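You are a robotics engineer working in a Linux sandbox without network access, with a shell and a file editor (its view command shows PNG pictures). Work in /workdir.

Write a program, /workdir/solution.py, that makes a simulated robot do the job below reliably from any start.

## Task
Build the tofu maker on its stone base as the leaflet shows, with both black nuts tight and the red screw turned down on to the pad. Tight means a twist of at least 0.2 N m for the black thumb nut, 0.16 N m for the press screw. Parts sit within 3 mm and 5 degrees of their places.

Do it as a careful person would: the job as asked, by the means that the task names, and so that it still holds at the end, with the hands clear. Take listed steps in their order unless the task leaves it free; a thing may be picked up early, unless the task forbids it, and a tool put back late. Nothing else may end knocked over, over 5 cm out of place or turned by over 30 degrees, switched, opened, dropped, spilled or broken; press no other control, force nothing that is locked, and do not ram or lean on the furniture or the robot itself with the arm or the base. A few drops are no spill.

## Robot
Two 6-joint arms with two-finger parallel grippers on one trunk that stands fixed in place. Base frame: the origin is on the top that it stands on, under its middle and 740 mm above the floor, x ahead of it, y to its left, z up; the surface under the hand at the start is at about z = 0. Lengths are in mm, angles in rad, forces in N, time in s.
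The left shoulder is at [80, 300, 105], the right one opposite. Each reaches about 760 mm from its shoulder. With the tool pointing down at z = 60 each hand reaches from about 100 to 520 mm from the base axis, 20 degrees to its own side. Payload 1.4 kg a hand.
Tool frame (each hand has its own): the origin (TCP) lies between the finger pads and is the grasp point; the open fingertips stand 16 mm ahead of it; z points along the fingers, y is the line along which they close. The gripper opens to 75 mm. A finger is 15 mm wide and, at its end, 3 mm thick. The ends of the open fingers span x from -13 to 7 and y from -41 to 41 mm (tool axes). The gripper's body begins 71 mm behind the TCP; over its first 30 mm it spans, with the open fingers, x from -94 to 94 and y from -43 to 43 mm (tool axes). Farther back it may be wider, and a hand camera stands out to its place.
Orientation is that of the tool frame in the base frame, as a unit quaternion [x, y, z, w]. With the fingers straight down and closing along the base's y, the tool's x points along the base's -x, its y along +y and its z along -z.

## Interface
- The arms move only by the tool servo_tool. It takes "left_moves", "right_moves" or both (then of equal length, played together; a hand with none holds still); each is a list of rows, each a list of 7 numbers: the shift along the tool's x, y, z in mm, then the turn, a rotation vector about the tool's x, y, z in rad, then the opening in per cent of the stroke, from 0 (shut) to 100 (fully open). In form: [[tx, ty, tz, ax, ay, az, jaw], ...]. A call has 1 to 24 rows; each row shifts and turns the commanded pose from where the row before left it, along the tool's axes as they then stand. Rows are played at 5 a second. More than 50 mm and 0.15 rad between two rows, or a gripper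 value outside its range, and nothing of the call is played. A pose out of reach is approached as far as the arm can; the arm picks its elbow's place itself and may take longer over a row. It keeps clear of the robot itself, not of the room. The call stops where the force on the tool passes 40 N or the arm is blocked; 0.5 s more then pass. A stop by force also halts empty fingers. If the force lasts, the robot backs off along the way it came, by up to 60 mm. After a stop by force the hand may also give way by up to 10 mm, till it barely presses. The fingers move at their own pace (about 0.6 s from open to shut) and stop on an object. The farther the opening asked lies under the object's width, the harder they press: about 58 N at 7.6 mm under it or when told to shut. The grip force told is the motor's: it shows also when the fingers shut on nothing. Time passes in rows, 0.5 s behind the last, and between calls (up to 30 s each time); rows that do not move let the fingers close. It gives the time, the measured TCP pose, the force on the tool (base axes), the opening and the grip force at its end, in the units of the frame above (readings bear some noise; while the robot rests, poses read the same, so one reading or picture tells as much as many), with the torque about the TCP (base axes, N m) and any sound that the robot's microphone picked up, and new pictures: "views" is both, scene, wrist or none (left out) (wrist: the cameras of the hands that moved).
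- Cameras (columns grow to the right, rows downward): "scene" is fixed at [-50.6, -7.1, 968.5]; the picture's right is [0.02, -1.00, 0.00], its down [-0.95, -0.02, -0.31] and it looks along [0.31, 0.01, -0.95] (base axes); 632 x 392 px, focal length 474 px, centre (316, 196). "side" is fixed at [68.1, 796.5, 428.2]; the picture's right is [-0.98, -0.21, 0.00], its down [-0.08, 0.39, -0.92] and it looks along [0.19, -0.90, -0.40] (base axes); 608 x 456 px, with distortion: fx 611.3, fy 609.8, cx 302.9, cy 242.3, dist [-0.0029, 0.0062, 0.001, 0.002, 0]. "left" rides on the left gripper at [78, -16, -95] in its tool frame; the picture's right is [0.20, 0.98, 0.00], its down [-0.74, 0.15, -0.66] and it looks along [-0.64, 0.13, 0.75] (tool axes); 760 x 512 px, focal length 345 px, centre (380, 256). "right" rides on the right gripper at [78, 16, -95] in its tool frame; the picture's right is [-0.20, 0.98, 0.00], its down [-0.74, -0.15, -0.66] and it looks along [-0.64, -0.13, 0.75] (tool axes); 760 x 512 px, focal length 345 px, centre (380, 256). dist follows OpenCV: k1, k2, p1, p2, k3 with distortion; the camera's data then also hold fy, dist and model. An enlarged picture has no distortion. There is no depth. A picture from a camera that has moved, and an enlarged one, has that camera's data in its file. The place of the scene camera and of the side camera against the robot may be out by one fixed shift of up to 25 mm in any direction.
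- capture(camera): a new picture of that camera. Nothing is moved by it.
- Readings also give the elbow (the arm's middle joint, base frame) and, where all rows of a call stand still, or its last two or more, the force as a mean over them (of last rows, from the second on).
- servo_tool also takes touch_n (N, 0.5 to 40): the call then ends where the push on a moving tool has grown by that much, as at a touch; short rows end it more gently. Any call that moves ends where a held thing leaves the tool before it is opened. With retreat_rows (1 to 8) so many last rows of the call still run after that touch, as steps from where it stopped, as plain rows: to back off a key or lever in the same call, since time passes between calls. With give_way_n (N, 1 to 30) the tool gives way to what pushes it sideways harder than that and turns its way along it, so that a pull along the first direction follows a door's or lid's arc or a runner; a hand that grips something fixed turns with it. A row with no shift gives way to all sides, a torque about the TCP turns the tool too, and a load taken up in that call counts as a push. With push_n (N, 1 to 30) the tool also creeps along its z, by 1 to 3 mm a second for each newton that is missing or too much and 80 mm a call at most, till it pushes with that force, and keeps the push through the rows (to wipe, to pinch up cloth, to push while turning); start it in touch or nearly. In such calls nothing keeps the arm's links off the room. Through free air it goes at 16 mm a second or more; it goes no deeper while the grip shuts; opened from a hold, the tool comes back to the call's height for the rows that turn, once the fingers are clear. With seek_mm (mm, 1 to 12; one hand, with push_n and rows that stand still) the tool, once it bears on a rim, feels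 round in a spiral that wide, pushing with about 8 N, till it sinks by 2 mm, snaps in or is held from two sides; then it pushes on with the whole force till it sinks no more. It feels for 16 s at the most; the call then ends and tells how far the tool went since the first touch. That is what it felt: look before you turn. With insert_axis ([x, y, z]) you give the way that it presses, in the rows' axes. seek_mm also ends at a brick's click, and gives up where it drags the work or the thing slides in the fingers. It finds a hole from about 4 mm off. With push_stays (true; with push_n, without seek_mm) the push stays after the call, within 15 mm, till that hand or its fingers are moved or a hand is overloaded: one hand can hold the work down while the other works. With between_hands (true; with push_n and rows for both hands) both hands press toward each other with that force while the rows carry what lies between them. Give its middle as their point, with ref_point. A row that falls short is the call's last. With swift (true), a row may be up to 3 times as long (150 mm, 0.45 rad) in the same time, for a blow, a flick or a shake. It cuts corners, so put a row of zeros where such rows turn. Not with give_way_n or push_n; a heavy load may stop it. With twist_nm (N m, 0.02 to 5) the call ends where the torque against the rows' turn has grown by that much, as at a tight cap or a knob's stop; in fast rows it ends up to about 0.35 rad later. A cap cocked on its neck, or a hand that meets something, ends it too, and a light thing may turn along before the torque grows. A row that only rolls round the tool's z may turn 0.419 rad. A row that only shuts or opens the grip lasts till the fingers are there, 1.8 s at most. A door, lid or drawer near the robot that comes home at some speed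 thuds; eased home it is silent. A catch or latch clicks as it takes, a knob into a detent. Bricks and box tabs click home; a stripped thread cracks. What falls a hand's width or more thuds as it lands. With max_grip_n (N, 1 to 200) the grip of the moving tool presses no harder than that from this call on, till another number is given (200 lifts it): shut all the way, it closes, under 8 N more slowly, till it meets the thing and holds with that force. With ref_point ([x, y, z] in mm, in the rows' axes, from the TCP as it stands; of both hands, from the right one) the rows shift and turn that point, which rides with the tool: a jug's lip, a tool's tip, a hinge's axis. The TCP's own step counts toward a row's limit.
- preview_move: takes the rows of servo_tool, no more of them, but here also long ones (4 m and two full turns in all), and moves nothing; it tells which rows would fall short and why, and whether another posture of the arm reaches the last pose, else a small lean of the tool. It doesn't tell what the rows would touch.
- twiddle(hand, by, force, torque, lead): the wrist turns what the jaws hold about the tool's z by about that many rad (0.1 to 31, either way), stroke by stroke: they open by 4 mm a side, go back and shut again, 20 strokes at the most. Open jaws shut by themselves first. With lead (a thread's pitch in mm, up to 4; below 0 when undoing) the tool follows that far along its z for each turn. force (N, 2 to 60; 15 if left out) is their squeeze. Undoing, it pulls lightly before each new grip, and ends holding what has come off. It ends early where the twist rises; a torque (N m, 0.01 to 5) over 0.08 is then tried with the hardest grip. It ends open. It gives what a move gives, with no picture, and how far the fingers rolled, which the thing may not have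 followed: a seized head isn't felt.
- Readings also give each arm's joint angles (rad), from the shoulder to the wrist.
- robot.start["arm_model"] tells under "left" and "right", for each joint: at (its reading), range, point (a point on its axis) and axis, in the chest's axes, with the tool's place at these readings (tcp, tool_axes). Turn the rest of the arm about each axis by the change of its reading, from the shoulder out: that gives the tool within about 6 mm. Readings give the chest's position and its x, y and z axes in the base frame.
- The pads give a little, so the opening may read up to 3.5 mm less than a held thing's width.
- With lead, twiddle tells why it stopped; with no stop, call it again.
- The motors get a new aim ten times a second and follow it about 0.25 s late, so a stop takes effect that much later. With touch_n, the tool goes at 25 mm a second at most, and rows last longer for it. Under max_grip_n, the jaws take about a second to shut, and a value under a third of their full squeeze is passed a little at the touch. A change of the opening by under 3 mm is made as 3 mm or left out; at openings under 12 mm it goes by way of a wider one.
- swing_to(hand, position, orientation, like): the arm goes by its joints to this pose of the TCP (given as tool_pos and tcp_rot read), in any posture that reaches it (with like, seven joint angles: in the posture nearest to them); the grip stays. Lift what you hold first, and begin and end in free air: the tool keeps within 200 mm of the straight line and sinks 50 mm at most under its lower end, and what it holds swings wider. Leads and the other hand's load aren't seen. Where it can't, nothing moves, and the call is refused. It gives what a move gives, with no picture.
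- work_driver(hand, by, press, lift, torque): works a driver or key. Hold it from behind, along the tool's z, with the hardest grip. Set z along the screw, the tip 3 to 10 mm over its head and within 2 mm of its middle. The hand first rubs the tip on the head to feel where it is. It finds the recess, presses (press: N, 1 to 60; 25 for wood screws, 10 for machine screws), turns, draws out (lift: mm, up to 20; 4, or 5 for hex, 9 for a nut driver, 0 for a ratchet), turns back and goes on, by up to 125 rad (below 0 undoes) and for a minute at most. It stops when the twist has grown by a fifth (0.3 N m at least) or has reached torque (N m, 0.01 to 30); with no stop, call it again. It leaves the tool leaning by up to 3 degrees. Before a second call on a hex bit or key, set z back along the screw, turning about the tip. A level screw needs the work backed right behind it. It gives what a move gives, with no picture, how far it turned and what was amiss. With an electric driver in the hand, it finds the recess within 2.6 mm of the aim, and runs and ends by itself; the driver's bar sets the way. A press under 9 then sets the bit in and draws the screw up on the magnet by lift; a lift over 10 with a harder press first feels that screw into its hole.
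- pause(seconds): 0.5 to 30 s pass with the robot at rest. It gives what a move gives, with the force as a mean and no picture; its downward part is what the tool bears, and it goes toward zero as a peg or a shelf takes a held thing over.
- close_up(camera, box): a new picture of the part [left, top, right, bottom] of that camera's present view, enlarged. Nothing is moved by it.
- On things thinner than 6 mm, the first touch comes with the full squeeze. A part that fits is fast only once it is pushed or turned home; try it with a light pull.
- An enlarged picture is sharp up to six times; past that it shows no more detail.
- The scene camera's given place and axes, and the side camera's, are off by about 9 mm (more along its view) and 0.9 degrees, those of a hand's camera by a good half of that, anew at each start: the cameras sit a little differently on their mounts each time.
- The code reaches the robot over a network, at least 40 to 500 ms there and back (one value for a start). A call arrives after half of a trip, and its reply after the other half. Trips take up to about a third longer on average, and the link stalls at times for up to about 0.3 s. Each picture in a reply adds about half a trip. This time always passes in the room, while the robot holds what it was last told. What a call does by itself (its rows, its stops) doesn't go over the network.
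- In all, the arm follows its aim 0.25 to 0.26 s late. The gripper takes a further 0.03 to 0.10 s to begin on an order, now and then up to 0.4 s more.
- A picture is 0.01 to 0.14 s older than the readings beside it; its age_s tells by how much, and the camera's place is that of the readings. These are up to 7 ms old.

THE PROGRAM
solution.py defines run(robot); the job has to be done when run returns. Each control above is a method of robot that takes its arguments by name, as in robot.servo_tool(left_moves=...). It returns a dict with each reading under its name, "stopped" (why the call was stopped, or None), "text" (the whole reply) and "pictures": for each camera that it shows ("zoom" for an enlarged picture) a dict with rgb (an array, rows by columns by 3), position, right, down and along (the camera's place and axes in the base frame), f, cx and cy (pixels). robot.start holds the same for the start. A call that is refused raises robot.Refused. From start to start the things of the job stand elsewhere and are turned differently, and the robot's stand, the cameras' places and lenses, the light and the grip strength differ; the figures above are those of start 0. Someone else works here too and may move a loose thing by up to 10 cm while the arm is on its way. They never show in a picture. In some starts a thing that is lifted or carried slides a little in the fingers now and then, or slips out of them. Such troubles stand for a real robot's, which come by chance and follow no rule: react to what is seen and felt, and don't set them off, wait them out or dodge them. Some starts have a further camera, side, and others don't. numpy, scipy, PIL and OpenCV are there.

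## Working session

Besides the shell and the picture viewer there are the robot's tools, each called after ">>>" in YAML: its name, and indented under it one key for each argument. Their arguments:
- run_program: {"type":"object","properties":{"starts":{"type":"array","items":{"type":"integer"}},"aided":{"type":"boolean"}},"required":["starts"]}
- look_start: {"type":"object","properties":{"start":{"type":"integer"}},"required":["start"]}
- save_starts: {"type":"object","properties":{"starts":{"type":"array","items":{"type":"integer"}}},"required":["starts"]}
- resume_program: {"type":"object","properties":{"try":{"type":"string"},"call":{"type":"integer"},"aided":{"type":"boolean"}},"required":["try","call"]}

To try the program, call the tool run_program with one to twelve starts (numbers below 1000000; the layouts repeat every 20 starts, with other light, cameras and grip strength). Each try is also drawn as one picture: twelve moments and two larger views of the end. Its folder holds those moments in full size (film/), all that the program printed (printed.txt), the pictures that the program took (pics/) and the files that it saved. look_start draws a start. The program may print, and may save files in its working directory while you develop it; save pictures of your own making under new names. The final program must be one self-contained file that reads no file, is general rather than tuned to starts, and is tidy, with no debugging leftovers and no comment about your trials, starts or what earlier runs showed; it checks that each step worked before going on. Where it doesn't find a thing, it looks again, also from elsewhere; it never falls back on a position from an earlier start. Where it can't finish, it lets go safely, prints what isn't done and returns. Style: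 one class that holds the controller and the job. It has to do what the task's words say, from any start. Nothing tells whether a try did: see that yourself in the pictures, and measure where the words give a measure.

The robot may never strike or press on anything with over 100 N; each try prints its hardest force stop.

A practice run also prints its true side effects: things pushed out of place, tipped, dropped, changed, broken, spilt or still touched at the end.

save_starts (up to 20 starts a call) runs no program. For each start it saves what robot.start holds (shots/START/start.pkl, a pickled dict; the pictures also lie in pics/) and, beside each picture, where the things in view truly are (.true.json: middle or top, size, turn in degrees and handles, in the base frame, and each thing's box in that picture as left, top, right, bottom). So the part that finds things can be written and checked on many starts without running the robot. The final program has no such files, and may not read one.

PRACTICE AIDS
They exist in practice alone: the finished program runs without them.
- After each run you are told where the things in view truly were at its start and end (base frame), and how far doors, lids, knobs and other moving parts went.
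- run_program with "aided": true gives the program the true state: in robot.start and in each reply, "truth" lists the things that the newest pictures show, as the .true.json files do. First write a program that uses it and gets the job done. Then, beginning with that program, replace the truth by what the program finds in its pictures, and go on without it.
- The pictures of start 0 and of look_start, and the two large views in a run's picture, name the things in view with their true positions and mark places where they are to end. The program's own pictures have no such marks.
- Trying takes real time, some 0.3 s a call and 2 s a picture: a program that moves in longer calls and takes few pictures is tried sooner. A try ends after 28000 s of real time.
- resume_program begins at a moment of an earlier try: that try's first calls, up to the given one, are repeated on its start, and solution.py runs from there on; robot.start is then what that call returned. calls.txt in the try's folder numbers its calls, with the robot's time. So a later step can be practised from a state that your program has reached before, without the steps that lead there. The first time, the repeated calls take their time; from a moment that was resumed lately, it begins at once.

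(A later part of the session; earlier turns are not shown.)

>>> run_program:
  starts: [300,301,302,303,304,305,306,307]

```text
start 300: the program ran to its end; ended at 1696 s after 646 calls; force stops 0; side effects: none; picture: runs/044_start300/film.png
truly, at the start (base frame, mm): tofu maker base middle [345.0, 143.0, 88.0], turned -88.0 degrees; drain plate middle [265.0, -114.0, 6.0], turned -78.0 degrees; long mould wall middle [397.0, -263.0, 40.0], turned -8.0 degrees; short mould wall middle [409.0, -176.0, 40.0], turned -8.0 degrees; long mould wall middle [391.0, -306.0, 40.0], turned -8.0 degrees; short mould wall middle [403.0, -219.0, 40.0], turned -8.0 degrees; pressing board middle [181.0, 194.0, 20.0], turned -127.0 degrees; pressure pad middle [187.0, -120.0, 8.0], turned -113.0 degrees; cross beam middle [461.0, 176.0, 10.0], turned -91.0 degrees; black thumb nut middle [340.0, -32.0, 8.0], turned -119.0 degrees; black thumb nut middle [424.0, -75.0, 8.0], turned -83.0 degrees; press screw middle [293.0, 334.0, 41.0], turned -129.0 degrees; drying rack middle [400.0, -241.0, 10.0], turned -8.0 degrees; screw stand middle [293.0, 334.0, 16.0], turned -129.0 degrees; green leaf glass middle [305.0, 460.0, 38.0], turned -90.0 degrees; amber tea flask middle [210.0, 460.0, 33.0], turned -90.0 degrees
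truly, at the end (base frame, mm): tofu maker base middle [345.0, 143.0, 88.0], turned -89.0 degrees; drain plate middle [344.0, 143.0, 38.0], turned -89.0 degrees; long mould wall middle [307.0, 142.0, 62.0], turned 92.0 degrees; short mould wall middle [343.0, 204.0, 62.0], turned -178.0 degrees; long mould wall middle [382.0, 144.0, 62.0], turned 91.0 degrees; short mould wall middle [346.0, 81.0, 62.0], turned -178.0 degrees; pressing board middle [344.0, 142.0, 100.0], turned -88.0 degrees; pressure pad middle [344.0, 143.0, 120.0], turned -126.0 degrees; cross beam middle [344.0, 143.0, 152.0], turned -89.0 degrees; black thumb nut middle [342.0, 251.0, 170.0], turned 20.0 degrees; black thumb nut middle [348.0, 35.0, 170.0], turned -56.0 degrees; press screw middle [344.0, 143.0, 163.0], turned -44.0 degrees; screw stand middle [292.0, 334.0, 16.0], turned -129.0 degrees; green leaf glass middle [305.0, 460.0, 38.0], turned -90.0 degrees; amber tea flask middle [210.0, 460.0, 33.0], turned -90.0 degrees; drying rack middle [400.0, -241.0, 10.0], turned -8.0 degrees
The tofu maker is built.

start 301: the program ran to its end; ended at 1658 s after 617 calls; force stops 0; side effects: none; picture: runs/044_start301/film.png
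truly, at the start (base frame, mm): tofu maker base middle [331.0, 126.0, 88.0], turned -90.0 degrees; drain plate middle [260.0, -80.0, 6.0], turned -102.0 degrees; long mould wall middle [324.0, -277.0, 40.0], turned -2.0 degrees; short mould wall middle [327.0, -189.0, 40.0], turned -2.0 degrees; long mould wall middle [323.0, -321.0, 40.0], turned -2.0 degrees; short mould wall middle [325.0, -233.0, 40.0], turned -2.0 degrees; pressing board middle [185.0, 210.0, 20.0], turned -74.0 degrees; pressure pad middle [181.0, -17.0, 8.0], turned -82.0 degrees; cross beam middle [449.0, 133.0, 10.0], turned -89.0 degrees; black thumb nut middle [405.0, -52.0, 8.0], turned -109.0 degrees; black thumb nut middle [456.0, -91.0, 8.0], turned -97.0 degrees; press screw middle [365.0, 339.0, 41.0], turned -98.0 degrees; screw stand middle [365.0, 339.0, 16.0], turned -98.0 degrees; drying rack middle [325.0, -255.0, 10.0], turned -2.0 degrees; green leaf glass middle [305.0, 460.0, 38.0], turned -90.0 degrees; amber tea flask middle [210.0, 460.0, 33.0], turned -90.0 degrees
truly, at the end (base frame, mm): tofu maker base middle [331.0, 126.0, 88.0], turned -90.0 degrees; drain plate middle [330.0, 126.0, 38.0], turned -90.0 degrees; long mould wall middle [293.0, 127.0, 62.0], turned 90.0 degrees; short mould wall middle [331.0, 187.0, 62.0], turned 179.0 degrees; long mould wall middle [367.0, 126.0, 62.0], turned 90.0 degrees; short mould wall middle [330.0, 65.0, 62.0], turned 179.0 degrees; pressing board middle [331.0, 127.0, 100.0], turned 90.0 degrees; pressure pad middle [331.0, 127.0, 120.0], turned -107.0 degrees; cross beam middle [330.0, 127.0, 152.0], turned -90.0 degrees; black thumb nut middle [332.0, 234.0, 170.0], turned -92.0 degrees; black thumb nut middle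 [330.0, 18.0, 170.0], turned -87.0 degrees; press screw middle [330.0, 127.0, 163.0], turned -47.0 degrees; green leaf glass middle [305.0, 460.0, 38.0], turned -90.0 degrees; screw stand middle [364.0, 339.0, 16.0], turned -98.0 degrees; amber tea flask middle [210.0, 460.0, 33.0], turned -90.0 degrees; drying rack middle [325.0, -255.0, 10.0], turned -2.0 degrees
The tofu maker is built.

start 302: the program ran to its end; ended at 1916 s after 842 calls; force stops 0; side effects: none; picture: runs/044_start302/film.png
truly, at the start (base frame, mm): tofu maker base middle [334.0, 134.0, 88.0], turned -97.0 degrees; drain plate middle [248.0, -87.0, 6.0], turned -92.0 degrees; long mould wall middle [237.0, -268.0, 40.0], turned -7.0 degrees; short mould wall middle [249.0, -181.0, 40.0], turned -7.0 degrees; long mould wall middle [232.0, -311.0, 40.0], turned -7.0 degrees; short mould wall middle [243.0, -224.0, 40.0], turned -7.0 degrees; pressing board middle [161.0, 127.0, 20.0], turned -105.0 degrees; pressure pad middle [147.0, -17.0, 8.0], turned -107.0 degrees; cross beam middle [447.0, 130.0, 10.0], turned -90.0 degrees; black thumb nut middle [425.0, -68.0, 8.0], turned -66.0 degrees; black thumb nut middle [312.0, -48.0, 8.0], turned -81.0 degrees; press screw middle [354.0, 335.0, 41.0], turned -100.0 degrees; screw stand middle [354.0, 335.0, 16.0], turned -100.0 degrees; drying rack middle [240.0, -246.0, 10.0], turned -7.0 degrees; green leaf glass middle [305.0, 460.0, 38.0], turned -90.0 degrees; amber tea flask middle [210.0, 460.0, 33.0], turned -90.0 degrees
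truly, at the end (base frame, mm): tofu maker base middle [329.0, 138.0, 88.0], turned -100.0 degrees; drain plate middle [329.0, 138.0, 38.0], turned -100.0 degrees; long mould wall middle [293.0, 145.0, 62.0], turned 80.0 degrees; short mould wall middle [341.0, 199.0, 62.0], turned 170.0 degrees; long mould wall middle [366.0, 132.0, 62.0], turned -100.0 degrees; short mould wall middle [318.0, 78.0, 62.0], turned 170.0 degrees; pressing board middle [329.0, 140.0, 100.0], turned 80.0 degrees; pressure pad middle [329.0, 140.0, 120.0], turned -119.0 degrees; cross beam middle [329.0, 137.0, 152.0], turned -100.0 degrees; black thumb nut middle [311.0, 32.0, 170.0], turned -68.0 degrees; black thumb nut middle [348.0, 244.0, 170.0], turned -61.0 degrees; press screw middle [329.0, 137.0, 163.0], turned -58.0 degrees; green leaf glass middle [305.0, 460.0, 38.0], turned -90.0 degrees; screw stand middle [352.0, 334.0, 16.0], turned -99.0 degrees; amber tea flask middle [210.0, 460.0, 33.0], turned -90.0 degrees; drying rack middle [240.0, -246.0, 10.0], turned -7.0 degrees
the short wall slipped out of the left hand; trying again
the pad does not sit in its place; trying again
the beam does not go in; trying again
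The tofu maker is built.

start 303: the program ran to its end; ended at 1477 s after 576 calls; force stops 0; side effects: none; picture: runs/044_start303/film.png
truly, at the start (base frame, mm): tofu maker base middle [333.0, 131.0, 88.0], turned -97.0 degrees; drain plate middle [301.0, -75.0, 6.0], turned -85.0 degrees; long mould wall middle [254.0, -268.0, 40.0], turned -15.0 degrees; short mould wall middle [277.0, -183.0, 40.0], turned -15.0 degrees; long mould wall middle [242.0, -310.0, 40.0], turned -15.0 degrees; short mould wall middle [265.0, -226.0, 40.0], turned -15.0 degrees; pressing board middle [178.0, 110.0, 20.0], turned -113.0 degrees; pressure pad middle [210.0, -69.0, 8.0], turned -61.0 degrees; cross beam middle [457.0, 112.0, 10.0], turned -94.0 degrees; black thumb nut middle [437.0, -67.0, 8.0], turned -83.0 degrees; black thumb nut middle [374.0, -72.0, 8.0], turned -103.0 degrees; press screw middle [292.0, 353.0, 41.0], turned -67.0 degrees; screw stand middle [292.0, 353.0, 16.0], turned -67.0 degrees; drying rack middle [259.0, -247.0, 10.0], turned -15.0 degrees; green leaf glass middle [305.0, 460.0, 38.0], turned -90.0 degrees; amber tea flask middle [210.0, 460.0, 33.0], turned -90.0 degrees
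truly, at the end (base frame, mm): tofu maker base middle [332.0, 131.0, 88.0], turned -97.0 degrees; drain plate middle [332.0, 131.0, 38.0], turned 83.0 degrees; long mould wall middle [295.0, 136.0, 62.0], turned 83.0 degrees; short mould wall middle [340.0, 192.0, 62.0], turned -7.0 degrees; long mould wall middle [369.0, 127.0, 62.0], turned -97.0 degrees; short mould wall middle [324.0, 71.0, 62.0], turned 173.0 degrees; pressing board middle [332.0, 131.0, 100.0], turned -97.0 degrees; pressure pad middle [331.0, 132.0, 120.0], turned 172.0 degrees; cross beam middle [332.0, 131.0, 152.0], turned -98.0 degrees; black thumb nut middle [319.0, 24.0, 170.0], turned -72.0 degrees; black thumb nut middle [346.0, 238.0, 170.0], turned -41.0 degrees; press screw middle [332.0, 131.0, 163.0], turned -96.0 degrees; screw stand middle [292.0, 352.0, 16.0], turned -67.0 degrees; green leaf glass middle [305.0, 460.0, 38.0], turned -90.0 degrees; amber tea flask middle [210.0, 460.0, 33.0], turned -90.0 degrees; drying rack middle [259.0, -246.0, 10.0], turned -15.0 degrees
The tofu maker is built.

start 304: the program ran to its end; ended at 1597 s after 624 calls; force stops 0; side effects: none; picture: runs/044_start304/film.png
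truly, at the start (base frame, mm): tofu maker base middle [341.0, 132.0, 88.0], turned -89.0 degrees; drain plate middle [271.0, -80.0, 6.0], turned -90.0 degrees; long mould wall middle [234.0, -258.0, 40.0], turned 0.0 degrees; short mould wall middle [234.0, -170.0, 40.0], turned 0.0 degrees; long mould wall middle [234.0, -302.0, 40.0], turned 0.0 degrees; short mould wall middle [234.0, -214.0, 40.0], turned 0.0 degrees; pressing board middle [169.0, 125.0, 20.0], turned -80.0 degrees; pressure pad middle [180.0, -81.0, 8.0], turned -117.0 degrees; cross beam middle [447.0, 130.0, 10.0], turned -90.0 degrees; black thumb nut middle [427.0, -30.0, 8.0], turned -98.0 degrees; black thumb nut middle [422.0, -100.0, 8.0], turned -70.0 degrees; press screw middle [176.0, 264.0, 41.0], turned -110.0 degrees; green leaf glass middle [305.0, 460.0, 38.0], turned -90.0 degrees; drying rack middle [234.0, -236.0, 10.0], turned 0.0 degrees; screw stand middle [176.0, 264.0, 16.0], turned -110.0 degrees; amber tea flask middle [210.0, 460.0, 33.0], turned -90.0 degrees
truly, at the end (base frame, mm): tofu maker base middle [341.0, 132.0, 88.0], turned -89.0 degrees; drain plate middle [341.0, 131.0, 38.0], turned 91.0 degrees; long mould wall middle [303.0, 131.0, 62.0], turned 91.0 degrees; short mould wall middle [340.0, 192.0, 62.0], turned -179.0 degrees; long mould wall middle [377.0, 132.0, 62.0], turned 91.0 degrees; short mould wall middle [341.0, 70.0, 62.0], turned -179.0 degrees; pressing board middle [339.0, 133.0, 100.0], turned -89.0 degrees; pressure pad middle [339.0, 132.0, 120.0], turned -130.0 degrees; cross beam middle [341.0, 131.0, 152.0], turned -89.0 degrees; black thumb nut middle [339.0, 240.0, 170.0], turned -110.0 degrees; black thumb nut middle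 [343.0, 24.0, 170.0], turned -40.0 degrees; press screw middle [341.0, 131.0, 163.0], turned -108.0 degrees; green leaf glass middle [305.0, 460.0, 38.0], turned -90.0 degrees; amber tea flask middle [210.0, 460.0, 33.0], turned -90.0 degrees; drying rack middle [234.0, -236.0, 10.0], turned 0.0 degrees; screw stand middle [175.0, 260.0, 16.0], turned -110.0 degrees
The tofu maker is built.

start 305: the program ran to its end; ended at 1817 s after 641 calls; force stops 0; side effects: none; picture: runs/044_start305/film.png
truly, at the start (base frame, mm): tofu maker base middle [329.0, 131.0, 88.0], turned -95.0 degrees; drain plate middle [216.0, -99.0, 6.0], turned -104.0 degrees; long mould wall middle [395.0, -271.0, 40.0], turned 4.0 degrees; short mould wall middle [390.0, -183.0, 40.0], turned 4.0 degrees; long mould wall middle [398.0, -315.0, 40.0], turned 4.0 degrees; short mould wall middle [393.0, -227.0, 40.0], turned 4.0 degrees; pressing board middle [164.0, 146.0, 20.0], turned -62.0 degrees; pressure pad middle [133.0, -47.0, 8.0], turned -73.0 degrees; cross beam middle [452.0, 125.0, 10.0], turned -91.0 degrees; black thumb nut middle [414.0, -57.0, 8.0], turned -60.0 degrees; black thumb nut middle [332.0, -41.0, 8.0], turned -61.0 degrees; press screw middle [223.0, 342.0, 41.0], turned -123.0 degrees; drying rack middle [394.0, -249.0, 10.0], turned 4.0 degrees; green leaf glass middle [305.0, 460.0, 38.0], turned -90.0 degrees; screw stand middle [223.0, 342.0, 16.0], turned -123.0 degrees; amber tea flask middle [210.0, 460.0, 33.0], turned -90.0 degrees
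truly, at the end (base frame, mm): tofu maker base middle [329.0, 131.0, 88.0], turned -95.0 degrees; drain plate middle [328.0, 131.0, 38.0], turned -95.0 degrees; long mould wall middle [292.0, 134.0, 62.0], turned 85.0 degrees; short mould wall middle [334.0, 191.0, 62.0], turned 175.0 degrees; long mould wall middle [365.0, 127.0, 62.0], turned 85.0 degrees; short mould wall middle [323.0, 70.0, 62.0], turned 175.0 degrees; pressing board middle [328.0, 130.0, 100.0], turned -95.0 degrees; pressure pad middle [329.0, 131.0, 120.0], turned -3.0 degrees; cross beam middle [328.0, 131.0, 152.0], turned -95.0 degrees; black thumb nut middle [320.0, 23.0, 170.0], turned 32.0 degrees; black thumb nut middle [338.0, 238.0, 170.0], turned 23.0 degrees; press screw middle [328.0, 131.0, 163.0], turned -167.0 degrees; green leaf glass middle [305.0, 460.0, 38.0], turned -90.0 degrees; screw stand middle [221.0, 341.0, 16.0], turned -123.0 degrees; amber tea flask middle [210.0, 460.0, 33.0], turned -90.0 degrees; drying rack middle [394.0, -249.0, 10.0], turned 4.0 degrees
the pad slipped out of the left hand; trying again
the left arm was stopped: out of reach; trying again
The tofu maker is built.

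start 306: the program ran to its end; ended at 1504 s after 619 calls; force stops 0; side effects: none; picture: runs/044_start306/film.png
truly, at the start (base frame, mm): tofu maker base middle [339.0, 141.0, 88.0], turned -94.0 degrees; drain plate middle [293.0, -84.0, 6.0], turned -87.0 degrees; long mould wall middle [243.0, -269.0, 40.0], turned -13.0 degrees; short mould wall middle [262.0, -183.0, 40.0], turned -13.0 degrees; long mould wall middle [233.0, -312.0, 40.0], turned -13.0 degrees; short mould wall middle [253.0, -226.0, 40.0], turned -13.0 degrees; pressing board middle [191.0, 89.0, 20.0], turned -114.0 degrees; pressure pad middle [172.0, -58.0, 8.0], turned -62.0 degrees; cross beam middle [460.0, 119.0, 10.0], turned -88.0 degrees; black thumb nut middle [377.0, -52.0, 8.0], turned -106.0 degrees; black thumb nut middle [430.0, -124.0, 8.0], turned -107.0 degrees; press screw middle [176.0, 263.0, 41.0], turned -60.0 degrees; drying rack middle [248.0, -247.0, 10.0], turned -13.0 degrees; green leaf glass middle [305.0, 460.0, 38.0], turned -90.0 degrees; screw stand middle [176.0, 263.0, 16.0], turned -60.0 degrees; amber tea flask middle [210.0, 460.0, 33.0], turned -90.0 degrees
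truly, at the end (base frame, mm): tofu maker base middle [339.0, 141.0, 88.0], turned -94.0 degrees; drain plate middle [339.0, 140.0, 38.0], turned 87.0 degrees; long mould wall middle [302.0, 143.0, 62.0], turned -94.0 degrees; short mould wall middle [343.0, 202.0, 62.0], turned 176.0 degrees; long mould wall middle [375.0, 138.0, 62.0], turned 86.0 degrees; short mould wall middle [335.0, 80.0, 62.0], turned 176.0 degrees; pressing board middle [338.0, 141.0, 100.0], turned 86.0 degrees; pressure pad middle [337.0, 141.0, 120.0], turned -8.0 degrees; cross beam middle [339.0, 141.0, 152.0], turned -94.0 degrees; black thumb nut middle [346.0, 249.0, 170.0], turned -91.0 degrees; black thumb nut middle [332.0, 33.0, 170.0], turned -71.0 degrees; press screw middle [339.0, 141.0, 163.0], turned -48.0 degrees; green leaf glass middle [305.0, 460.0, 38.0], turned -90.0 degrees; amber tea flask middle [210.0, 460.0, 33.0], turned -90.0 degrees; drying rack middle [248.0, -248.0, 10.0], turned -13.0 degrees; screw stand middle [174.0, 260.0, 16.0], turned -60.0 degrees
The tofu maker is built.

start 307: the program ran to its end; ended at 1832 s after 639 calls; force stops 0; side effects: none; picture: runs/044_start307/film.png
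truly, at the start (base frame, mm): tofu maker base middle [332.0, 128.0, 88.0], turned -93.0 degrees; drain plate middle [212.0, -36.0, 6.0], turned -87.0 degrees; long mould wall middle [333.0, -264.0, 40.0], turned 14.0 degrees; short mould wall middle [312.0, -179.0, 40.0], turned 14.0 degrees; long mould wall middle [344.0, -307.0, 40.0], turned 14.0 degrees; short mould wall middle [323.0, -222.0, 40.0], turned 14.0 degrees; pressing board middle [180.0, 185.0, 20.0], turned -84.0 degrees; pressure pad middle [118.0, 33.0, 8.0], turned -74.0 degrees; cross beam middle [444.0, 194.0, 10.0], turned -94.0 degrees; black thumb nut middle [451.0, -52.0, 8.0], turned -78.0 degrees; black thumb nut middle [339.0, -42.0, 8.0], turned -101.0 degrees; press screw middle [362.0, 341.0, 41.0], turned -102.0 degrees; screw stand middle [362.0, 341.0, 16.0], turned -102.0 degrees; drying rack middle [328.0, -243.0, 10.0], turned 14.0 degrees; green leaf glass middle [305.0, 460.0, 38.0], turned -90.0 degrees; tofu maker leaflet middle [595.0, -125.0, 133.0], turned -89.0 degrees
truly, at the end (base frame, mm): tofu maker base middle [332.0, 128.0, 88.0], turned -93.0 degrees; drain plate middle [332.0, 128.0, 38.0], turned -93.0 degrees; long mould wall middle [294.0, 129.0, 62.0], turned 87.0 degrees; short mould wall middle [334.0, 188.0, 62.0], turned 177.0 degrees; long mould wall middle [368.0, 126.0, 62.0], turned 87.0 degrees; short mould wall middle [327.0, 67.0, 62.0], turned 177.0 degrees; pressing board middle [330.0, 127.0, 100.0], turned 87.0 degrees; pressure pad middle [330.0, 127.0, 120.0], turned -13.0 degrees; cross beam middle [331.0, 127.0, 152.0], turned -93.0 degrees; black thumb nut middle [327.0, 20.0, 170.0], turned -86.0 degrees; black thumb nut middle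 [336.0, 235.0, 170.0], turned -40.0 degrees; press screw middle [331.0, 127.0, 163.0], turned -47.0 degrees; green leaf glass middle [305.0, 460.0, 38.0], turned -90.0 degrees; screw stand middle [361.0, 340.0, 16.0], turned -102.0 degrees; amber tea flask middle [210.0, 460.0, 33.0], turned -90.0 degrees; drying rack middle [328.0, -243.0, 10.0], turned 14.0 degrees
the short wall slipped out of the right hand; trying again
The tofu maker is built.
```

```bash
cd /workdir && cp solution.py solution_044.py && rm -rf src_044 && cp -r src src_044 && ls runs/044_start302 && cat runs/044_start302/printed.txt && tail -5 runs/044_start302/calls.txt
```

```text
calls.txt
film
film.png
pics
printed.txt
solution.py
the short wall slipped out of the left hand; trying again
the pad does not sit in its place; trying again
the beam does not go in; trying again
The tofu maker is built.
838 1908.6 s servo_tool
839 1909.8 s servo_tool
840 1912.9 s servo_tool
841 1915.3 s servo_tool
842 1916.1 s servo_tool
```

View /workdir/runs/044_start302/film.png

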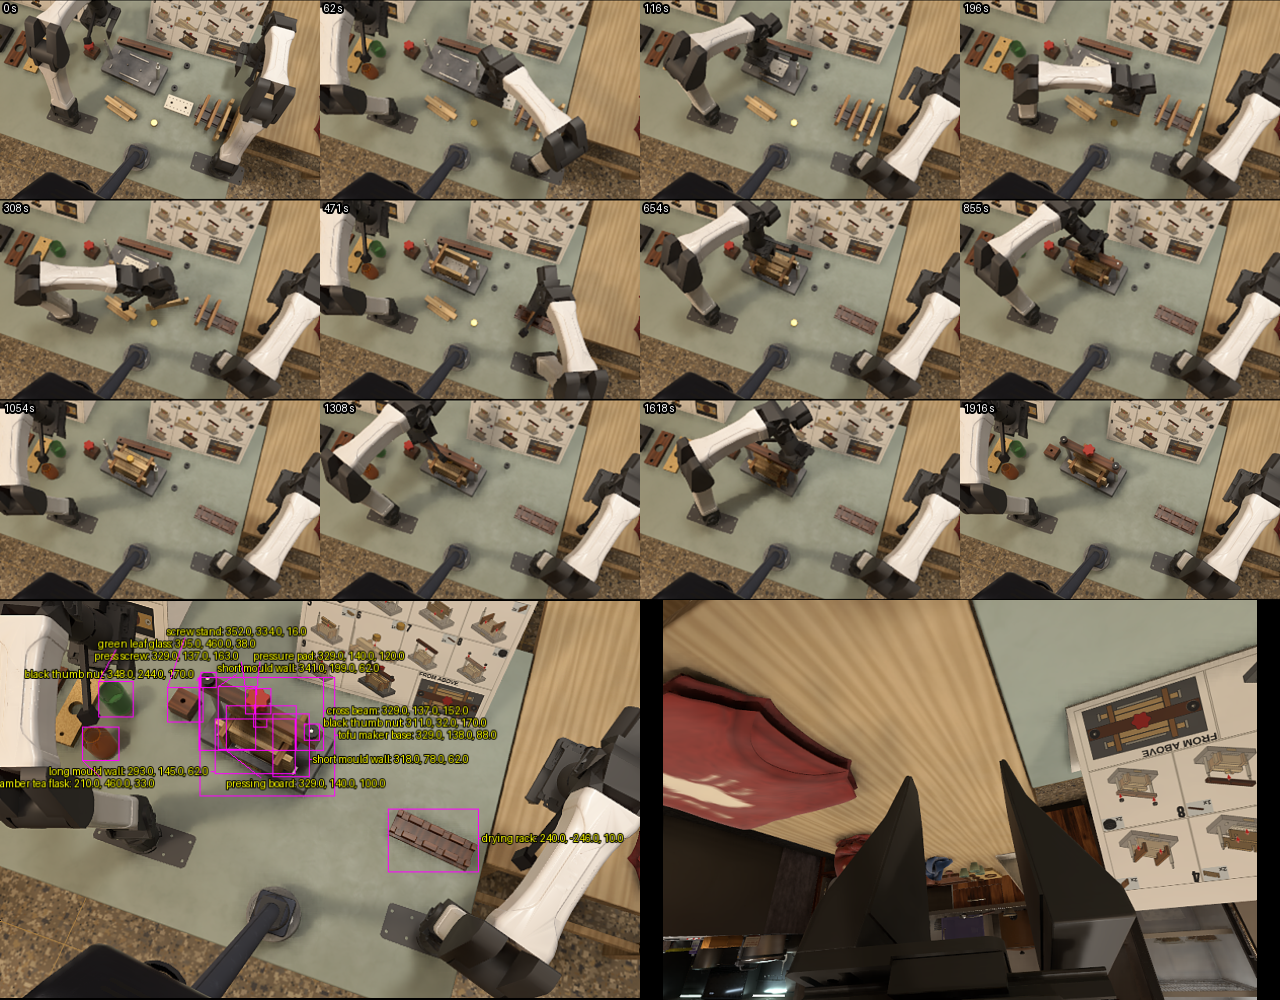

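```bash
cd /workdir; sed -n 1,110p solution.py
```

```text
"""Builds the tofu maker: plate, long walls, short walls, board, pad, beam, both nuts and the press screw.

The parts are found by their tops in the scene camera's picture and then followed by fitting their edges to every
picture of the hand cameras. The same fits tell how far each arm truly is from its readings. Each step is checked
in a picture before the next begins, and after a mishap the job goes on from what is then seen.
"""
import itertools
from contextlib import suppress
from functools import cache, partial
from types import SimpleNamespace

import cv2
import numpy as np
from scipy.linalg import block_diag
from scipy.spatial import ConvexHull
from scipy.spatial.transform import Rotation

X, Y, Z = np.eye(3)
DEG = np.pi / 180


# ---------------------------------------------------------------- rigid motions

def unit(v):
    v = np.asarray(v, float)
    return v / np.maximum(np.linalg.norm(v, axis=-1, keepdims=True), 1e-12)


def dot(a, b):
    return np.einsum("...i,...i->...", a, b)


def cross(a, b):
    a, b = np.asarray(a, float), np.asarray(b, float)
    return a[..., [1, 2, 0]] * b[..., [2, 0, 1]] - a[..., [2, 0, 1]] * b[..., [1, 2, 0]]


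def turn(vector):
    return cv2.Rodrigues(np.asarray(vector, float))[0]


def turn_vector(matrix):
    return Rotation.from_matrix(matrix).as_rotvec()


def pose(place=(0, 0, 0), axes=None):
    T = np.eye(4)
    T[:3, 3] = place
    if axes is not None:
        T[:3, :3] = axes
    return T


def flat_pose(x, y, z=0.0, yaw=0.0):
    return pose((x, y, z), turn(Z * yaw))


def inverse(T):
    return pose(-T[:3, :3].T @ T[:3, 3], T[:3, :3].T)


def apply(T, points):
    return np.asarray(points, float) @ T[:3, :3].T + T[:3, 3]


def nudged(T, step):
    """T after a shift and a turn along its own axes."""
    return T @ pose(step[:3], turn(step[3:]))


def between(A, B):
    """The shift and turn, along A's axes, that lead from A to B."""
    D = inverse(A) @ B
    return np.r_[D[:3, 3], turn_vector(D[:3, :3])]


def shifted(T, shift):
    return pose(T[:3, 3] + shift, T[:3, :3])


def backed(tool, by, slant):
    """A tool's pose drawn back: along its fingers for as far as slant, and straight up from there."""
    return shifted(tool @ pose(-Z * min(by, slant)), Z * max(by - slant, 0))


def yaw_of(T):
    return np.arctan2(T[1, 0], T[0, 0])


def wrap(angle, period=2 * np.pi):
    return (angle + period / 2) % period - period / 2


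def spread(*sigmas):
    """A pose covariance from three sigmas in mm and three in degrees."""
    return np.diag((np.array(sigmas, float) * [1, 1, 1, DEG, DEG, DEG]) ** 2)


def carrier(T):
    """The matrix that turns a small motion of a frame into that of a frame that rides on it at T."""
    R = T[:3, :3].T
    return np.block([[R, R @ cross(T[:3, 3], np.eye(3))], [np.zeros((3, 3)), R]])


def carried(cov, T):
    return carrier(T) @ cov @ carrier(T).T


def levelled(T, height):
    return flat_pose(*T[:2, 3], height, yaw_of(T))
```

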